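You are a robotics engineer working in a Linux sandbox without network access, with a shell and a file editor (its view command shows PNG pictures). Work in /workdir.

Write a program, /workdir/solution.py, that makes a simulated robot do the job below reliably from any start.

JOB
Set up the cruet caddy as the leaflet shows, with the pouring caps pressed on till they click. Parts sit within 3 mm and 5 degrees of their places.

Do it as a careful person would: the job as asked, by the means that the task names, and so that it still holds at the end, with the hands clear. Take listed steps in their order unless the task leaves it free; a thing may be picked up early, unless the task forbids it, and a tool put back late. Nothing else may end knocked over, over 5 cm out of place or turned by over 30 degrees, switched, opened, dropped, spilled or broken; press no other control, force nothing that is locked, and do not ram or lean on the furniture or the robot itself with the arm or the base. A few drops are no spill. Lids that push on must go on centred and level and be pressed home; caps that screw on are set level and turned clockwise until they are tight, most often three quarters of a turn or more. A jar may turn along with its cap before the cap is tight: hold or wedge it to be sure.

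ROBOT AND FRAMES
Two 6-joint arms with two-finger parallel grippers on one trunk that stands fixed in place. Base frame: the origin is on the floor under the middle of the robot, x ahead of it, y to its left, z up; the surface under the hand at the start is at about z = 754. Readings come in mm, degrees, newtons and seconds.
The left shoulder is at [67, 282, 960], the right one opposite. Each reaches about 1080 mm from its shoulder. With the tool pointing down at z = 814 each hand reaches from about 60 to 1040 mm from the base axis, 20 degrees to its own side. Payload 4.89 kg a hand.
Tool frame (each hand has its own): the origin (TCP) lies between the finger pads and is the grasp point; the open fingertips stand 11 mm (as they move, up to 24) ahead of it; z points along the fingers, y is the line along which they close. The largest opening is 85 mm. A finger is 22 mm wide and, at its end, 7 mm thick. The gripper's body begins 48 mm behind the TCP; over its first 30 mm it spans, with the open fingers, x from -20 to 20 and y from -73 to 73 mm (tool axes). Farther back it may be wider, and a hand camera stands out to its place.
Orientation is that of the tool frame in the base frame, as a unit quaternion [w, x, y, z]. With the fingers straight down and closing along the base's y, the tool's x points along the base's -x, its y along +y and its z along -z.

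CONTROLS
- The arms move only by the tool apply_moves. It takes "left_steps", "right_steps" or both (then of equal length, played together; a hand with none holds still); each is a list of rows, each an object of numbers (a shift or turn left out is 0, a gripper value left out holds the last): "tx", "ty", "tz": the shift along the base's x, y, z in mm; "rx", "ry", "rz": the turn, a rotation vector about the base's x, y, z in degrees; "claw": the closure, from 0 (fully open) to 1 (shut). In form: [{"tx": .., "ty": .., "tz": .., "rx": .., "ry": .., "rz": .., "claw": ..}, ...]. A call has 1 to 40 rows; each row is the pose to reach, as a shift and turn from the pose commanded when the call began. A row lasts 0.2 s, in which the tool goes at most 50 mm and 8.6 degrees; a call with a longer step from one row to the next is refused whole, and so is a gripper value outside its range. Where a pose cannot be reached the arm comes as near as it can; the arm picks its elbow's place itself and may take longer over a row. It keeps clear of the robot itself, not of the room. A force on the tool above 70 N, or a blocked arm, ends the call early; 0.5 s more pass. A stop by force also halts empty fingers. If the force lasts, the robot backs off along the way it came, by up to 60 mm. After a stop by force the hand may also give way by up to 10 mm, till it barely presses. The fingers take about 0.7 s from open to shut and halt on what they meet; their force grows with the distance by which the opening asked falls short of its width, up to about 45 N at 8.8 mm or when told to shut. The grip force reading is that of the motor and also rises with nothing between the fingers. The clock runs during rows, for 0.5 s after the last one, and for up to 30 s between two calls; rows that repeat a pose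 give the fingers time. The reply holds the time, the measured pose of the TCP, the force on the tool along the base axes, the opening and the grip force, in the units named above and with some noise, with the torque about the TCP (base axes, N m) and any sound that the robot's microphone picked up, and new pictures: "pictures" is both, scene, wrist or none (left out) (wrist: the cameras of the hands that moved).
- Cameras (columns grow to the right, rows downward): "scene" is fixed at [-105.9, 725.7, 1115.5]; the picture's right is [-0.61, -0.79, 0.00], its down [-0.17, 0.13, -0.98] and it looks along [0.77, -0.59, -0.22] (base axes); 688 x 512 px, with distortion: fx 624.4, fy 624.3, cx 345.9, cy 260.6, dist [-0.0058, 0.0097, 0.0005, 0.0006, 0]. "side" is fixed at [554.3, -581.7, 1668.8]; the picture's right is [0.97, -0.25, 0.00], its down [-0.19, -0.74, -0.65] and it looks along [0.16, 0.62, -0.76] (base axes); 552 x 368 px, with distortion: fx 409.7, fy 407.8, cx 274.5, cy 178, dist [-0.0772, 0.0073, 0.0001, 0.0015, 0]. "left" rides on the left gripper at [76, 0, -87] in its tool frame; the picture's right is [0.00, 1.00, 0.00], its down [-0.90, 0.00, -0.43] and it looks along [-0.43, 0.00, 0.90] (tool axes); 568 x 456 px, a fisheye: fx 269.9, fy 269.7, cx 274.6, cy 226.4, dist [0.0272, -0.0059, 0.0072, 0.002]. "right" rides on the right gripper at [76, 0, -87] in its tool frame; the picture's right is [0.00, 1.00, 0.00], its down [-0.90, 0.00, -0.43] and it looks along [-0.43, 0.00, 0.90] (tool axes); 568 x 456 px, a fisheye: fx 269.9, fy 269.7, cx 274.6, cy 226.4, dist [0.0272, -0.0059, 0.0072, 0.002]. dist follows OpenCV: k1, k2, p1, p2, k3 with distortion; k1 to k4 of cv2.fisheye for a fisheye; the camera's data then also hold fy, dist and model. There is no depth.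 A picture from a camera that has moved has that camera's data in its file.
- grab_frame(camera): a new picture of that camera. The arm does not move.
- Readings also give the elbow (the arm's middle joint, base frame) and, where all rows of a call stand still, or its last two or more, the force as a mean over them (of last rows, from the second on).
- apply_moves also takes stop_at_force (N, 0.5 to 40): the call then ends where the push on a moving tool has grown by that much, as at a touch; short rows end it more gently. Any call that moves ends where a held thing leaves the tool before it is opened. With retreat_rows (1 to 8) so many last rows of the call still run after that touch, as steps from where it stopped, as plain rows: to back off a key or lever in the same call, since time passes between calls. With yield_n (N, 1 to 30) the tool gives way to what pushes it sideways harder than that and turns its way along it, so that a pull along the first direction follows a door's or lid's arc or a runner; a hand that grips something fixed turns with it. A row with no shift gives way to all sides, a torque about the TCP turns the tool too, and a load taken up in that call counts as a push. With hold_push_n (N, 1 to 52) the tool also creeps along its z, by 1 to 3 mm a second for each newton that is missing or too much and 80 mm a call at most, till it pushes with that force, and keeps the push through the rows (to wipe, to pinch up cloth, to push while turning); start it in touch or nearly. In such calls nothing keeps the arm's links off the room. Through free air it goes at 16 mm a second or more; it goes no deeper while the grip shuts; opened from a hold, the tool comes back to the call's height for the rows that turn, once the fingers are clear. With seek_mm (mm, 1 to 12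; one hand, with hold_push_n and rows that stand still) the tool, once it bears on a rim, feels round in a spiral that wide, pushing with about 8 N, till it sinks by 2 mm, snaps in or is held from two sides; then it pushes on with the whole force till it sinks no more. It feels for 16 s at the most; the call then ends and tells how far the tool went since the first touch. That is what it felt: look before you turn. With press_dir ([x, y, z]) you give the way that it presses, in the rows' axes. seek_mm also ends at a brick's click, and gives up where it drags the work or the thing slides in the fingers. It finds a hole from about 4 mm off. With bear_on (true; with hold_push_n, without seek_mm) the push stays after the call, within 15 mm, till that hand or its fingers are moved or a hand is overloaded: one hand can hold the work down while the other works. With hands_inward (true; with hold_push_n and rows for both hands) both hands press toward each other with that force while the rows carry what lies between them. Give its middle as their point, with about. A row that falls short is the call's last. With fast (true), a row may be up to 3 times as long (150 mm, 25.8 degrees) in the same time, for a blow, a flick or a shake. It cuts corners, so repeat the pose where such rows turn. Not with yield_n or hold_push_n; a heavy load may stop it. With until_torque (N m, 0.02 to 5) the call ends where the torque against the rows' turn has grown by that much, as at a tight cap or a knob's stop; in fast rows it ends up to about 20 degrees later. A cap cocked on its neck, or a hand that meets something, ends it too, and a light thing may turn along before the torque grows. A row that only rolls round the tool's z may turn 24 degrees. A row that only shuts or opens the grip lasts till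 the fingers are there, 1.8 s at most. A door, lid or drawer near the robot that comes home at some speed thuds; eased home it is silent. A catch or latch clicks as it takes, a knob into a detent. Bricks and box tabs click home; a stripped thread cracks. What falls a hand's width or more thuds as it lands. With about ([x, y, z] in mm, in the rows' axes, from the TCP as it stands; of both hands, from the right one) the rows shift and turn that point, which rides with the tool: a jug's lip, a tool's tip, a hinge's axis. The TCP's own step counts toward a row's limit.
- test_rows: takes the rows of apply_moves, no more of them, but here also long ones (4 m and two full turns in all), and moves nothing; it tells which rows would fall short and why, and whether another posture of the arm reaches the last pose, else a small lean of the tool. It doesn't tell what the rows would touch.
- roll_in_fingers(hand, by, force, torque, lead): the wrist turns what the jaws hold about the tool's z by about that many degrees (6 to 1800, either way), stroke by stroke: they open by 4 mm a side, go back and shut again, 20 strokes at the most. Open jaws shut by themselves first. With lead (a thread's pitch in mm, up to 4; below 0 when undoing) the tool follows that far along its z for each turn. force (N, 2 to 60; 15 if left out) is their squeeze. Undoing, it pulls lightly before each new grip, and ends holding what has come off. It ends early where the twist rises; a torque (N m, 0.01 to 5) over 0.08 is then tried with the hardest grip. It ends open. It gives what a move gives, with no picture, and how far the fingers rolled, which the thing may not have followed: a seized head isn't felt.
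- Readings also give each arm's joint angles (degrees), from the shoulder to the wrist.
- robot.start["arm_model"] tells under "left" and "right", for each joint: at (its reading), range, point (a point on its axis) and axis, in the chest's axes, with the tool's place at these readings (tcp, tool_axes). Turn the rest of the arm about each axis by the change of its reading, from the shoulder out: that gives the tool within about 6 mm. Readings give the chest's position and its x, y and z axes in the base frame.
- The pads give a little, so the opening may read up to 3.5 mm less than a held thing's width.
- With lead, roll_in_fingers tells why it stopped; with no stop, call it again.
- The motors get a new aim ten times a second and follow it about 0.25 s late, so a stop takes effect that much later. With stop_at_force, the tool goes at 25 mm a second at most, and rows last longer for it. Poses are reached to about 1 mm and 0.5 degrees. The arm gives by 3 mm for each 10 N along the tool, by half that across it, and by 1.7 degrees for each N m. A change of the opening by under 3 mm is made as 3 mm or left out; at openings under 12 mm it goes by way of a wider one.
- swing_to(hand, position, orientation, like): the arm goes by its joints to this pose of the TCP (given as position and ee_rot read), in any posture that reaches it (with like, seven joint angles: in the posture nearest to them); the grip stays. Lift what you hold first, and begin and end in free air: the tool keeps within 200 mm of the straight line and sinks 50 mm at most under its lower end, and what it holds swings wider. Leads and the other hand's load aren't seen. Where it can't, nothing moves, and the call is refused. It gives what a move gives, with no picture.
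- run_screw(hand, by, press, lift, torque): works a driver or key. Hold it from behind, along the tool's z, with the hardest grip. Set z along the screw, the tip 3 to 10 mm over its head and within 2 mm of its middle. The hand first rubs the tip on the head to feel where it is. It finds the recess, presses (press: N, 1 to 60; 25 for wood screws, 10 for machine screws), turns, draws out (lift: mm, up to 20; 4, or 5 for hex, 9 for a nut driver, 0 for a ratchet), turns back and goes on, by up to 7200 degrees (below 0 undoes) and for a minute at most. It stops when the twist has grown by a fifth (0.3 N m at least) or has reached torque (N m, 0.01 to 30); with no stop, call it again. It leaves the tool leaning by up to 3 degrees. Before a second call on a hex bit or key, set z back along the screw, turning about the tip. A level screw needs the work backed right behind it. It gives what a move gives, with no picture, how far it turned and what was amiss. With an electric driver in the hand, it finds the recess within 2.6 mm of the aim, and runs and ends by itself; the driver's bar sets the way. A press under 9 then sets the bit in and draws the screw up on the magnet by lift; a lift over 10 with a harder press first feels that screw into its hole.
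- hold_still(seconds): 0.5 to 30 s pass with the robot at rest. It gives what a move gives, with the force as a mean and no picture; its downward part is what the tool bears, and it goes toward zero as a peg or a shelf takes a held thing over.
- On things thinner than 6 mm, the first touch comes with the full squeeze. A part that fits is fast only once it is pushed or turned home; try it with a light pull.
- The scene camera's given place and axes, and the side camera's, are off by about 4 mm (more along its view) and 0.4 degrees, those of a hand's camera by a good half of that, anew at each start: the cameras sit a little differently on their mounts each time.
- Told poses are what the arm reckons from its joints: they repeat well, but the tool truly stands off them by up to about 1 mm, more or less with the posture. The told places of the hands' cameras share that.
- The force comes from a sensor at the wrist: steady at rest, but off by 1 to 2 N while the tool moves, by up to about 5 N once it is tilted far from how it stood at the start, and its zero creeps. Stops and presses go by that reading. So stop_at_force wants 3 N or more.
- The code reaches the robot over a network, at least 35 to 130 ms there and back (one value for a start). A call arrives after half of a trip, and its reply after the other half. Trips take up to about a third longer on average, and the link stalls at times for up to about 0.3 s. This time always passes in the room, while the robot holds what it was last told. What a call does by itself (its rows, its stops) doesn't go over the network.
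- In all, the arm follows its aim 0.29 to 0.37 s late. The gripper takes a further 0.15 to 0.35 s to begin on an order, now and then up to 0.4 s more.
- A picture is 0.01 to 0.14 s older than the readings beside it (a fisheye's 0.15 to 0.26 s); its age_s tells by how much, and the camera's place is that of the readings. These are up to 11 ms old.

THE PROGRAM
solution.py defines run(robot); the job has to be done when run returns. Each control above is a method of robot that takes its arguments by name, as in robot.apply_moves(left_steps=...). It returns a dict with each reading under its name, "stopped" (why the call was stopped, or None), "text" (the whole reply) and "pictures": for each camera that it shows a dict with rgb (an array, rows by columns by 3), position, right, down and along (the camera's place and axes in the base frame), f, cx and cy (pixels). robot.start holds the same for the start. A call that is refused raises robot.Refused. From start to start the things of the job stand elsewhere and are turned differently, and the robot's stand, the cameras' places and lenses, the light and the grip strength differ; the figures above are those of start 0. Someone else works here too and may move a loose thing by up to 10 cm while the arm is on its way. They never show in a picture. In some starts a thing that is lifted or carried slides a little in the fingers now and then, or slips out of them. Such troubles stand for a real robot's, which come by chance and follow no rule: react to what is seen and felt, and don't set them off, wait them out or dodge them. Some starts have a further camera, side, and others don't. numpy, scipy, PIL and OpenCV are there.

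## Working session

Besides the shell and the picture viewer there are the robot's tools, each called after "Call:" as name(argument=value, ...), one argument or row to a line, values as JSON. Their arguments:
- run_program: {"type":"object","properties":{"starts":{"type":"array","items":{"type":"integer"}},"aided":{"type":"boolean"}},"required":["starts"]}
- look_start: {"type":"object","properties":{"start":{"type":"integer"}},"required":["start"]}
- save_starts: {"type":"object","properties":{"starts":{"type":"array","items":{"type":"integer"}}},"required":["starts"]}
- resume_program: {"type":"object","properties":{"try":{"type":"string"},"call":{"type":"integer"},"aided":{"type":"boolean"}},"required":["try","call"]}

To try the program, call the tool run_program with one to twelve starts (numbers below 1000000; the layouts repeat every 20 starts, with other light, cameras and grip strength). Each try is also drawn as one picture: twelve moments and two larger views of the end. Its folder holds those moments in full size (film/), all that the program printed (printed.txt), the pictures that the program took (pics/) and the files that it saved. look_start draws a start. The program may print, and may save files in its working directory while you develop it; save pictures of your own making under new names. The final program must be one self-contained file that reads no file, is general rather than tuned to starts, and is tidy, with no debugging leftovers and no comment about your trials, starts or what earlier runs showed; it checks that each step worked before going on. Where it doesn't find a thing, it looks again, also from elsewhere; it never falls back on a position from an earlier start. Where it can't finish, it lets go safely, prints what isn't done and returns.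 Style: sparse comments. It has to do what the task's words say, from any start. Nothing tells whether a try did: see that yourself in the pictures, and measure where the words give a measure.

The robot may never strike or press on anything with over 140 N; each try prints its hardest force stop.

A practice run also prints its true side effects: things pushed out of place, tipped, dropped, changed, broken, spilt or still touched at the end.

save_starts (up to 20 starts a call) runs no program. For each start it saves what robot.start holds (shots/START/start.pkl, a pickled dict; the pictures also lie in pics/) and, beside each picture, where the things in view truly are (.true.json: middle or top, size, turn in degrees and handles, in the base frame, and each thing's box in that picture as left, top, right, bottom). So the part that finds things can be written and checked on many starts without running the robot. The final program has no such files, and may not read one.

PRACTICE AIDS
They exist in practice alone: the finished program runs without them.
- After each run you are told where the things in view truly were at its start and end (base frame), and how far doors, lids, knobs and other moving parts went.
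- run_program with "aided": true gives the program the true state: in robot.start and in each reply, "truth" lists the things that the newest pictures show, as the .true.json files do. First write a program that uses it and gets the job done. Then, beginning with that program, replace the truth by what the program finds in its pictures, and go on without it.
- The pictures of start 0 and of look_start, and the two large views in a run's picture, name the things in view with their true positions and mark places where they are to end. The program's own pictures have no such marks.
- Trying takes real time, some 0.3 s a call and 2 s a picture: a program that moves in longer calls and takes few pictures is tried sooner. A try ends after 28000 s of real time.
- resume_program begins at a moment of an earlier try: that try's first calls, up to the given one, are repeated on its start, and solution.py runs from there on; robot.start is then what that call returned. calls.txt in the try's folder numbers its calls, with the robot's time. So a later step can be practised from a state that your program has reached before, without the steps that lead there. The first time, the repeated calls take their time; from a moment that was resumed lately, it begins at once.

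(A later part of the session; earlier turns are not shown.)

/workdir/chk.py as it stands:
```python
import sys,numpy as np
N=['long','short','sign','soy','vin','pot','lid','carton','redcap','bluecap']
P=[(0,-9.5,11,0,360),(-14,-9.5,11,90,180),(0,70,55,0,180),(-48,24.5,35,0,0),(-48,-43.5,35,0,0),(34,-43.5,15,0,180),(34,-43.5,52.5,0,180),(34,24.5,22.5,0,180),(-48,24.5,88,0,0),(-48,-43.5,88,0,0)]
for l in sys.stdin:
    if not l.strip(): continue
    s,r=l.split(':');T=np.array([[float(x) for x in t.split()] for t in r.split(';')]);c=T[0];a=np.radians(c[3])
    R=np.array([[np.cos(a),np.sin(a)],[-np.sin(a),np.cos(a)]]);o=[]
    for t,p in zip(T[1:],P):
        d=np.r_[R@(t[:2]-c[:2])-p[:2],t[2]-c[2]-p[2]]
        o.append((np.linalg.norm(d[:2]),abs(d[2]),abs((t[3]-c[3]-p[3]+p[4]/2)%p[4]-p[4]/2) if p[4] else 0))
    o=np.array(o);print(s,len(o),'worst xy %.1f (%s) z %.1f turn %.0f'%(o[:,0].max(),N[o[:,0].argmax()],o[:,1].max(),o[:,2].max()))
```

View /workdir/runs/040_start242/film.png

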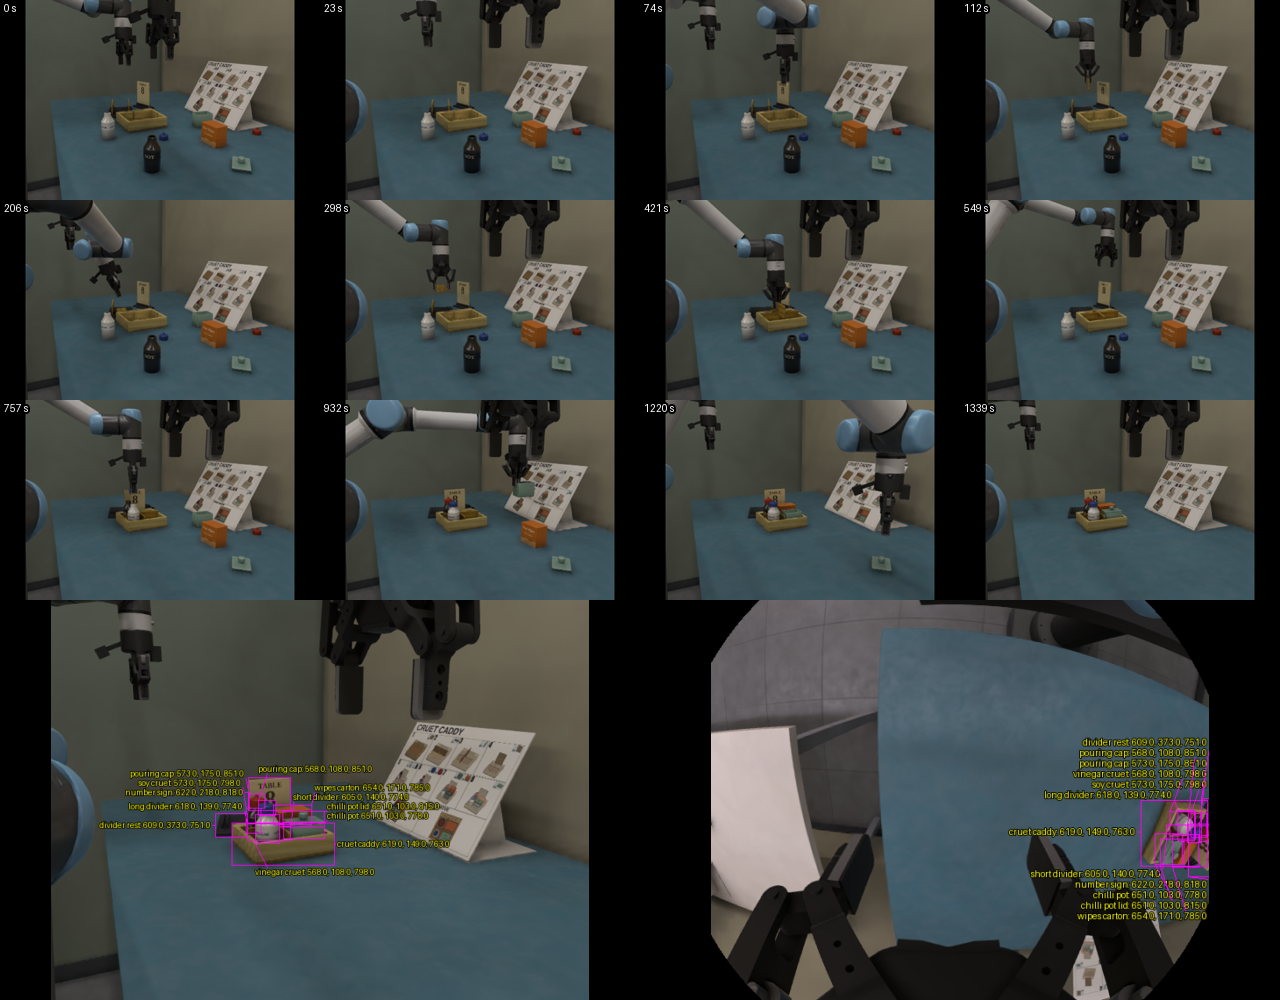

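Call:
run_program(
  starts=[247,248,249,250,251,252,253,254],
)

```text
start 247: the program ran to its end; ended at 885 s after 369 calls; force stops 0; side effects: none; picture: runs/041_start247/film.png
truly, at the start (base frame, mm): cruet caddy middle [589.0, 194.0, 763.0], turned 166.0 degrees; long divider middle [674.0, 448.0, 774.0], turned -116.0 degrees; short divider middle [599.0, 485.0, 774.0], turned -116.0 degrees; number sign middle [836.0, 380.0, 818.0], turned -92.0 degrees; soy cruet middle [875.0, 135.0, 790.0], turned -126.0 degrees; vinegar cruet middle [834.0, -241.0, 790.0], turned -51.0 degrees; chilli pot middle [640.0, -65.0, 770.0], turned -70.0 degrees; chilli pot lid middle [927.0, -85.0, 755.0], turned 106.0 degrees; wipes carton middle [1040.0, -178.0, 778.0], turned -140.0 degrees; pouring cap middle [792.0, 114.0, 753.0], turned -128.0 degrees; pouring cap middle [668.0, 50.0, 753.0], turned 127.0 degrees; divider rest middle [637.0, 467.0, 751.0], turned -116.0 degrees; sign rest middle [836.0, 380.0, 751.0], turned -92.0 degrees
truly, at the end (base frame, mm): cruet caddy middle [589.0, 194.0, 763.0], turned 166.0 degrees; long divider middle [591.0, 204.0, 774.0], turned 166.0 degrees; short divider middle [605.0, 200.0, 774.0], turned -104.0 degrees; number sign middle [573.0, 126.0, 818.0], turned 166.0 degrees; soy cruet middle [630.0, 159.0, 798.0], turned 145.0 degrees; vinegar cruet middle [646.0, 227.0, 798.0], turned -25.0 degrees; chilli pot middle [566.0, 245.0, 778.0], turned -14.0 degrees; chilli pot lid middle [567.0, 245.0, 816.0], turned 167.0 degrees; wipes carton middle [551.0, 179.0, 786.0], turned 166.0 degrees; pouring cap middle [630.0, 159.0, 851.0], turned -67.0 degrees; pouring cap middle [646.0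, 227.0, 851.0], turned 38.0 degrees; divider rest middle [637.0, 467.0, 751.0], turned -116.0 degrees
The caddy is set up.

start 248: the program ran to its end; ended at 785 s after 333 calls; force stops 0; side effects: none; picture: runs/041_start248/film.png
truly, at the start (base frame, mm): cruet caddy middle [568.0, 67.0, 780.0], turned 96.0 degrees; long divider middle [670.0, 303.0, 791.0], turned -81.0 degrees; short divider middle [587.0, 289.0, 791.0], turned -81.0 degrees; number sign middle [784.0, 223.0, 835.0], turned -67.0 degrees; soy cruet middle [806.0, -84.0, 807.0], turned 143.0 degrees; vinegar cruet middle [616.0, -306.0, 807.0], turned -80.0 degrees; chilli pot middle [606.0, -131.0, 787.0], turned 126.0 degrees; chilli pot lid middle [524.0, -384.0, 771.0], turned -137.0 degrees; wipes carton middle [728.0, -279.0, 794.0], turned -78.0 degrees; pouring cap middle [777.0, -371.0, 770.0], turned -103.0 degrees; pouring cap middle [696.0, -183.0, 770.0], turned 161.0 degrees; divider rest middle [629.0, 296.0, 768.0], turned -81.0 degrees; sign rest middle [784.0, 223.0, 768.0], turned -67.0 degrees
truly, at the end (base frame, mm): cruet caddy middle [569.0, 67.0, 780.0], turned 96.0 degrees; long divider middle [578.0, 69.0, 791.0], turned 96.0 degrees; short divider middle [580.0, 55.0, 791.0], turned 6.0 degrees; number sign middle [499.0, 60.0, 835.0], turned -84.0 degrees; soy cruet middle [549.0, 17.0, 815.0], turned 134.0 degrees; vinegar cruet middle [617.0, 25.0, 815.0], turned -43.0 degrees; chilli pot middle [608.0, 106.0, 795.0], turned 97.0 degrees; chilli pot lid middle [608.0, 106.0, 832.0], turned -83.0 degrees; wipes carton middle [540.0, 99.0, 802.0], turned 96.0 degrees; pouring cap middle [549.0, 17.0, 868.0], turned -52.0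 degrees; pouring cap middle [617.0, 25.0, 868.0], turned -117.0 degrees; divider rest middle [629.0, 296.0, 768.0], turned -81.0 degrees
The caddy is set up.

start 249: the program ran to its end; ended at 818 s after 340 calls; force stops 0; side effects: none; picture: runs/041_start249/film.png
truly, at the start (base frame, mm): cruet caddy middle [730.0, 64.0, 766.0], turned -33.0 degrees; long divider middle [670.0, 313.0, 777.0], turned -87.0 degrees; short divider middle [586.0, 308.0, 777.0], turned -87.0 degrees; number sign middle [806.0, 326.0, 821.0], turned -73.0 degrees; soy cruet middle [607.0, -287.0, 793.0], turned 89.0 degrees; vinegar cruet middle [619.0, -466.0, 793.0], turned -40.0 degrees; chilli pot middle [544.0, -140.0, 773.0], turned -95.0 degrees; chilli pot lid middle [816.0, -152.0, 757.0], turned 128.0 degrees; wipes carton middle [818.0, -329.0, 780.0], turned 58.0 degrees; pouring cap middle [682.0, -163.0, 756.0], turned 151.0 degrees; pouring cap middle [489.0, 51.0, 756.0], turned 43.0 degrees; divider rest middle [628.0, 311.0, 754.0], turned -87.0 degrees; sign rest middle [806.0, 326.0, 754.0], turned -73.0 degrees
truly, at the end (base frame, mm): cruet caddy middle [729.0, 64.0, 766.0], turned -33.0 degrees; long divider middle [724.0, 55.0, 777.0], turned -33.0 degrees; short divider middle [712.0, 63.0, 777.0], turned 57.0 degrees; number sign middle [768.0, 122.0, 821.0], turned -33.0 degrees; soy cruet middle [702.0, 111.0, 801.0], turned 146.0 degrees; vinegar cruet middle [665.0, 53.0, 801.0], turned 2.0 degrees; chilli pot middle [734.0, 8.0, 781.0], turned -33.0 degrees; chilli pot lid middle [733.0, 9.0, 818.0], turned 147.0 degrees; wipes carton middle [771.0, 64.0, 788.0], turned 146.0 degrees; pouring cap middle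 [702.0, 111.0, 854.0], turned 163.0 degrees; pouring cap middle [665.0, 53.0, 854.0], turned 54.0 degrees; divider rest middle [628.0, 311.0, 754.0], turned -87.0 degrees
The caddy is set up.

start 250: the program ran to its end; ended at 948 s after 392 calls; force stops 0; side effects: none; picture: runs/041_start250/film.png
truly, at the start (base frame, mm): cruet caddy middle [806.0, 84.0, 773.0], turned -9.0 degrees; long divider middle [681.0, 356.0, 784.0], turned -89.0 degrees; short divider middle [597.0, 356.0, 784.0], turned -89.0 degrees; number sign middle [897.0, 453.0, 828.0], turned -87.0 degrees; soy cruet middle [791.0, -321.0, 800.0], turned -115.0 degrees; vinegar cruet middle [682.0, -141.0, 800.0], turned 73.0 degrees; chilli pot middle [746.0, -58.0, 780.0], turned -20.0 degrees; chilli pot lid middle [585.0, -46.0, 764.0], turned 138.0 degrees; wipes carton middle [840.0, -90.0, 787.0], turned -118.0 degrees; pouring cap middle [477.0, -141.0, 763.0], turned -132.0 degrees; pouring cap middle [660.0, 150.0, 763.0], turned -95.0 degrees; divider rest middle [639.0, 356.0, 761.0], turned -89.0 degrees; sign rest middle [897.0, 453.0, 761.0], turned -87.0 degrees
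truly, at the end (base frame, mm): cruet caddy middle [806.0, 84.0, 773.0], turned -9.0 degrees; long divider middle [805.0, 75.0, 784.0], turned -9.0 degrees; short divider middle [791.0, 78.0, 784.0], turned 81.0 degrees; number sign middle [818.0, 153.0, 828.0], turned 171.0 degrees; soy cruet middle [763.0, 115.0, 808.0], turned -35.0 degrees; vinegar cruet middle [752.0, 48.0, 808.0], turned 83.0 degrees; chilli pot middle [833.0, 35.0, 788.0], turned -9.0 degrees; chilli pot lid middle [833.0, 35.0, 825.0], turned 171.0 degrees; wipes carton middle [843.0, 102.0, 795.0], turned -9.0 degrees; pouring cap middle [763.0, 115.0, 861.0], turned -36.0 degrees; pouring cap middle [752.0, 48.0, 861.0], turned -103.0 degrees; divider rest middle [640.0, 356.0, 761.0], turned -89.0 degrees
Trying again: the right arm fell short: stopped in row 5 (right hand): the held thing left the tool; the commanded pose is now the measured one
The caddy is set up.

start 251: the program ran to its end; ended at 776 s after 327 calls; force stops 0; side effects: none; picture: runs/041_start251/film.png
truly, at the start (base frame, mm): cruet caddy middle [537.0, 110.0, 766.0], turned -26.0 degrees; long divider middle [593.0, 399.0, 777.0], turned -62.0 degrees; short divider middle [518.0, 360.0, 777.0], turned -62.0 degrees; number sign middle [742.0, 387.0, 821.0], turned -102.0 degrees; soy cruet middle [741.0, -31.0, 793.0], turned 101.0 degrees; vinegar cruet middle [775.0, 124.0, 793.0], turned 59.0 degrees; chilli pot middle [463.0, -246.0, 773.0], turned -3.0 degrees; chilli pot lid middle [615.0, -51.0, 758.0], turned 172.0 degrees; wipes carton middle [466.0, -366.0, 781.0], turned 39.0 degrees; pouring cap middle [523.0, -144.0, 756.0], turned -108.0 degrees; pouring cap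 middle [893.0, -75.0, 756.0], turned 172.0 degrees; divider rest middle [556.0, 379.0, 754.0], turned -62.0 degrees; sign rest middle [742.0, 387.0, 754.0], turned -102.0 degrees; leaflet middle [950.0, 218.0, 876.0], turned -83.0 degrees
truly, at the end (base frame, mm): cruet caddy middle [537.0, 110.0, 766.0], turned -26.0 degrees; long divider middle [532.0, 102.0, 777.0], turned -26.0 degrees; short divider middle [519.0, 107.0, 777.0], turned 64.0 degrees; number sign middle [567.0, 173.0, 821.0], turned 154.0 degrees; soy cruet middle [504.0, 153.0, 801.0], turned 150.0 degrees; vinegar cruet middle [474.0, 91.0, 801.0], turned 48.0 degrees; chilli pot middle [548.0, 56.0, 781.0], turned -26.0 degrees; chilli pot lid middle [547.0, 57.0, 819.0], turned 154.0 degrees; wipes carton middle [578.0, 117.0, 789.0], turned 154.0 degrees; pouring cap middle [504.0, 153.0, 854.0], turned -89.0 degrees; pouring cap middle [474.0, 91.0, 854.0], turned 175.0 degrees; divider rest middle [555.0, 379.0, 754.0], turned -62.0 degrees
The caddy is set up.

start 252: the program ran to its end; ended at 820 s after 352 calls; force stops 0; side effects: none; picture: runs/041_start252/film.png
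truly, at the start (base frame, mm): cruet caddy middle [763.0, -34.0, 766.0], turned 140.0 degrees; long divider middle [742.0, 231.0, 777.0], turned -100.0 degrees; short divider middle [660.0, 245.0, 777.0], turned -100.0 degrees; number sign middle [872.0, 170.0, 821.0], turned -110.0 degrees; soy cruet middle [744.0, -295.0, 793.0], turned -30.0 degrees; vinegar cruet middle [663.0, -241.0, 793.0], turned -170.0 degrees; chilli pot middle [740.0, -452.0, 773.0], turned -13.0 degrees; chilli pot lid middle [488.0, -351.0, 758.0], turned -1.0 degrees; wipes carton middle [1019.0, -383.0, 781.0], turned -90.0 degrees; pouring cap middle [533.0, -55.0, 756.0], turned -28.0 degrees; pouring cap middle [599.0, -416.0, 756.0], turned 36.0 degrees; divider rest middle [701.0, 238.0, 754.0], turned -100.0 degrees; sign rest middle [872.0, 170.0, 754.0], turned -110.0 degrees
truly, at the end (base frame, mm): cruet caddy middle [763.0, -34.0, 766.0], turned 140.0 degrees; long divider middle [769.0, -27.0, 777.0], turned 140.0 degrees; short divider middle [780.0, -36.0, 777.0], turned -130.0 degrees; number sign middle [718.0, -88.0, 821.0], turned 140.0 degrees; soy cruet middle [784.0, -84.0, 801.0], turned 20.0 degrees; vinegar cruet middle [827.0, -31.0, 801.0], turned -166.0 degrees; chilli pot middle [764.0, 20.0, 781.0], turned 140.0 degrees; chilli pot lid middle [764.0, 20.0, 819.0], turned 140.0 degrees; wipes carton middle [721.0, -31.0, 789.0], turned 140.0 degrees; pouring cap middle [784.0, -84.0, 854.0], turned -39.0 degrees; pouring cap middle [827.0, -31.0, 854.0], turned 71.0 degrees
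The caddy is set up.

start 253: the program ran to its end; ended at 894 s after 364 calls; force stops 0; side effects: none; picture: runs/041_start253/film.png
truly, at the start (base frame, mm): cruet caddy middle [648.0, 106.0, 780.0], turned 110.0 degrees; long divider middle [592.0, 397.0, 791.0], turned -67.0 degrees; short divider middle [515.0, 364.0, 791.0], turned -67.0 degrees; number sign middle [864.0, 371.0, 835.0], turned -73.0 degrees; soy cruet middle [616.0, -98.0, 807.0], turned 117.0 degrees; vinegar cruet middle [437.0, 31.0, 807.0], turned -112.0 degrees; chilli pot middle [718.0, -355.0, 787.0], turned -35.0 degrees; chilli pot lid middle [819.0, -143.0, 772.0], turned -96.0 degrees; wipes carton middle [854.0, -322.0, 795.0], turned 116.0 degrees; pouring cap middle [396.0, -200.0, 770.0], turned -170.0 degrees; pouring cap middle [613.0, -204.0, 770.0], turned 169.0 degrees; divider rest middle [553.0, 381.0, 768.0], turned -67.0 degrees
truly, at the end (base frame, mm): cruet caddy middle [647.0, 106.0, 780.0], turned 110.0 degrees; long divider middle [656.0, 110.0, 791.0], turned 110.0 degrees; short divider middle [661.0, 96.0, 791.0], turned 20.0 degrees; number sign middle [582.0, 82.0, 835.0], turned -70.0 degrees; soy cruet middle [642.0, 52.0, 815.0], turned 124.0 degrees; vinegar cruet middle [704.0, 76.0, 815.0], turned -106.0 degrees; chilli pot middle [676.0, 153.0, 795.0], turned 111.0 degrees; chilli pot lid middle [676.0, 153.0, 833.0], turned -70.0 degrees; wipes carton middle [612.0, 129.0, 803.0], turned 110.0 degrees; pouring cap middle [642.0, 52.0, 868.0], turned -165.0 degrees; pouring cap middle [704.0, 76.0, 868.0], turned -170.0 degrees; divider rest middle [554.0, 381.0, 768.0], turned -67.0 degrees
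Trying again: the red cap is not where it was
The caddy is set up.

start 254: the program ran to its end; ended at 871 s after 358 calls; force stops 0; side effects: none; picture: runs/041_start254/film.png
truly, at the start (base frame, mm): cruet caddy middle [772.0, -6.0, 781.0], turned 81.0 degrees; long divider middle [677.0, 286.0, 792.0], turned -111.0 degrees; short divider middle [599.0, 317.0, 792.0], turned -111.0 degrees; number sign middle [832.0, 237.0, 836.0], turned -95.0 degrees; soy cruet middle [728.0, -173.0, 808.0], turned -73.0 degrees; vinegar cruet middle [587.0, 71.0, 808.0], turned 139.0 degrees; chilli pot middle [489.0, -172.0, 788.0], turned 47.0 degrees; chilli pot lid middle [815.0, -229.0, 772.0], turned 117.0 degrees; wipes carton middle [720.0, -336.0, 795.0], turned -61.0 degrees; pouring cap middle [636.0, -145.0, 771.0], turned -84.0 degrees; pouring cap middle [826.0, -403.0, 771.0], turned -171.0 degrees; divider rest middle [638.0, 301.0, 769.0], turned -111.0 degrees; sign rest middle [832.0, 237.0, 769.0], turned -95.0 degrees
truly, at the end (base frame, mm): cruet caddy middle [772.0, -7.0, 781.0], turned 81.0 degrees; long divider middle [782.0, -8.0, 792.0], turned 81.0 degrees; short divider middle [779.0, -22.0, 792.0], turned 171.0 degrees; number sign middle [703.0, 4.0, 836.0], turned 81.0 degrees; soy cruet middle [740.0, -50.0, 816.0], turned -97.0 degrees; vinegar cruet middle [808.0, -61.0, 816.0], turned 131.0 degrees; chilli pot middle [820.0, 21.0, 796.0], turned 81.0 degrees; chilli pot lid middle [819.0, 20.0, 833.0], turned 81.0 degrees; wipes carton middle [754.0, 31.0, 803.0], turned 81.0 degrees; pouring cap middle [740.0, -50.0, 869.0], turned -113.0 degrees; pouring cap middle [808.0, -61.0, 869.0],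 turned -135.0 degrees
Trying again: the left arm fell short: stopped in row 24 (left hand): the held thing left the tool; the commanded pose is now the measured one
The caddy is set up.
```

```bash
cd /workdir && python3 chk.py <<E
247: 589 194 763 166; 591 204 774 166; 605 200 774 -104; 573 126 818 166; 630 159 798 145; 646 227 798 -25; 566 245 778 -14; 567 245 816 167; 551 179 786 166; 630 159 851 -67; 646 227 851 38
248: 569 67 780 96; 578 69 791 96; 580 55 791 6; 499 60 835 -84; 549 17 815 134; 617 25 815 -43; 608 106 795 97; 608 106 832 -83; 540 99 802 96; 549 17 868 -52; 617 25 868 -117
249: 729 64 766 -33; 724 55 777 -33; 712 63 777 57; 768 122 821 -33; 702 111 801 146; 665 53 801 2; 734 8 781 -33; 733 9 818 147; 771 64 788 146; 702 111 854 163; 665 53 854 54
250: 806 84 773 -9; 805 75 784 -9; 791 78 784 81; 818 153 828 171; 763 115 808 -35; 752 48 808 83; 833 35 788 -9; 833 35 825 171; 843 102 795 -9; 763 115 861 -36; 752 48 861 -103
251: 537 110 766 -26; 532 102 777 -26; 519 107 777 64; 567 173 821 154; 504 153 801 150; 474 91 801 48; 548 56 781 -26; 547 57 819 154; 578 117 789 154; 504 153 854 -89; 474 91 854 175
252: 763 -34 766 140; 769 -27 777 140; 780 -36 777 -130; 718 -88 821 140; 784 -84 801 20; 827 -31 801 -166; 764 20 781 140; 764 20 819 140; 721 -31 789 140; 784 -84 854 -39; 827 -31 854 71
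253: 647 106 780 110; 656 110 791 110; 661 96 791 20; 582 82 835 -70; 642 52 815 124; 704 76 815 -106; 676 153 795 111; 676 153 833 -70; 612 129 803 110; 642 52 868 -165; 704 76 868 -170
254: 772 -7 781 81; 782 -8 792 81; 779 -22 792 171; 703 4 836 81; 740 -50 816 -97; 808 -61 816 131; 820 21 796 81; 819 20 833 81; 754 31 803 81; 740 -50 869 -113; 808 -61 869 -135
E
cmp solution.py release_040.py && echo "same as the tried build"; grep -n -E "open\(|truth|pickle|LOG|print\(" solution.py; grep -n "#" solution.py | cut -c1-150
```

```text
247 10 worst xy 2.4 (vin) z 0.5 turn 1
248 10 worst xy 1.3 (carton) z 0.5 turn 1
249 10 worst xy 2.0 (carton) z 0.5 turn 1
250 10 worst xy 1.2 (short) z 0.5 turn 0
251 10 worst xy 1.8 (lid) z 0.5 turn 0
252 10 worst xy 1.5 (pot) z 0.5 turn 0
253 10 worst xy 1.7 (soy) z 0.5 turn 1
254 10 worst xy 1.3 (lid) z 0.5 turn 0
same as the tried build
1842:                print(f"Trying again: {trouble}")
1855:    print(f"Not done: {', '.join(undone)}" if undone else "The caddy is set up.")
24:# ---------------------------------------------------------------- frames
88:# ---------------------------------------------------------------- shapes
262:# Pairs of a lighter and a darker spot that tell top from bottom: hollows and print.
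310:# ---------------------------------------------------------------- seeing
499:    if thing.shape is CRUET:  # its glaze mirrors what is close by
657:            contrast = 4 * np.abs(contrast) - 0.22  # either wall of an inner corner may be the darker one
773:# ---------------------------------------------------------------- arms
777:FIRM, GENTLE = 10.0, 3.2  # how far under a thing's width the jaws are told to shut
810:        self.held = None  # a Thing with its pose in the tool frame
811:        self.sighted = None  # its shape as the hand's camera saw it when it was taken
812:        self.source = None  # the pose from which it was taken
938:        # Jaws that run into card dent it, so they first shut only till they touch.
958:# ---------------------------------------------------------------- the leaflet's parts and their grasps
967:# In the leaflet's order. A place is in the host's frame; the mouth is the height over it at which
968:# the part enters, and the play is the room that it has there.
983:SPARE = 15.0  # the cost of the pinches that are meant for things that have fallen over
984:MAKESHIFT = 300.0  # and of those that only serve to fish a thing out
1079:# ---------------------------------------------------------------- the job
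1093:SURE_OF = {"wood": 0.75, "black": 0.5}  # the caddy's grain can pass for a plate
1096:SPREAD = 60  # the opening with which two fingertips slide and tip the sign
1103:        self.table = 754.0  # as the task gives it, until the cameras have measured it
1111:        self.misses = []  # widths and poses of the tool with which a grasp has failed
1113:    # -------- what stands where
1127:        # A plate that is down in its slot is held there more closely than it can be measured.
1151:    # -------- moving about
1215:    # -------- finding
1365:    # -------- planning
1488:        bearings = axis + np.arange(0, 360, 180 if thing.shape is CRUET else 15)  # sideways, a cruet would roll
1530:    # -------- handling
1552:        # The jaws centre the thing and turn it flat; the rest stays as it was seen.
1654:            spin, spins = (3, range(-12, 13, 4)) if arm.held.shape is LID else (0.01, [0])  # its knob is round
1683:            if wary and height < mouth - 10:  # a plate with one end on the rim swings in the jaws
1685:            inside = height < min(mouth, RIM - FLOOR) - 19  # it may have slid down in the jaws
1739:                    # Set straight in the caddy, the lid draws the pot along.
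```

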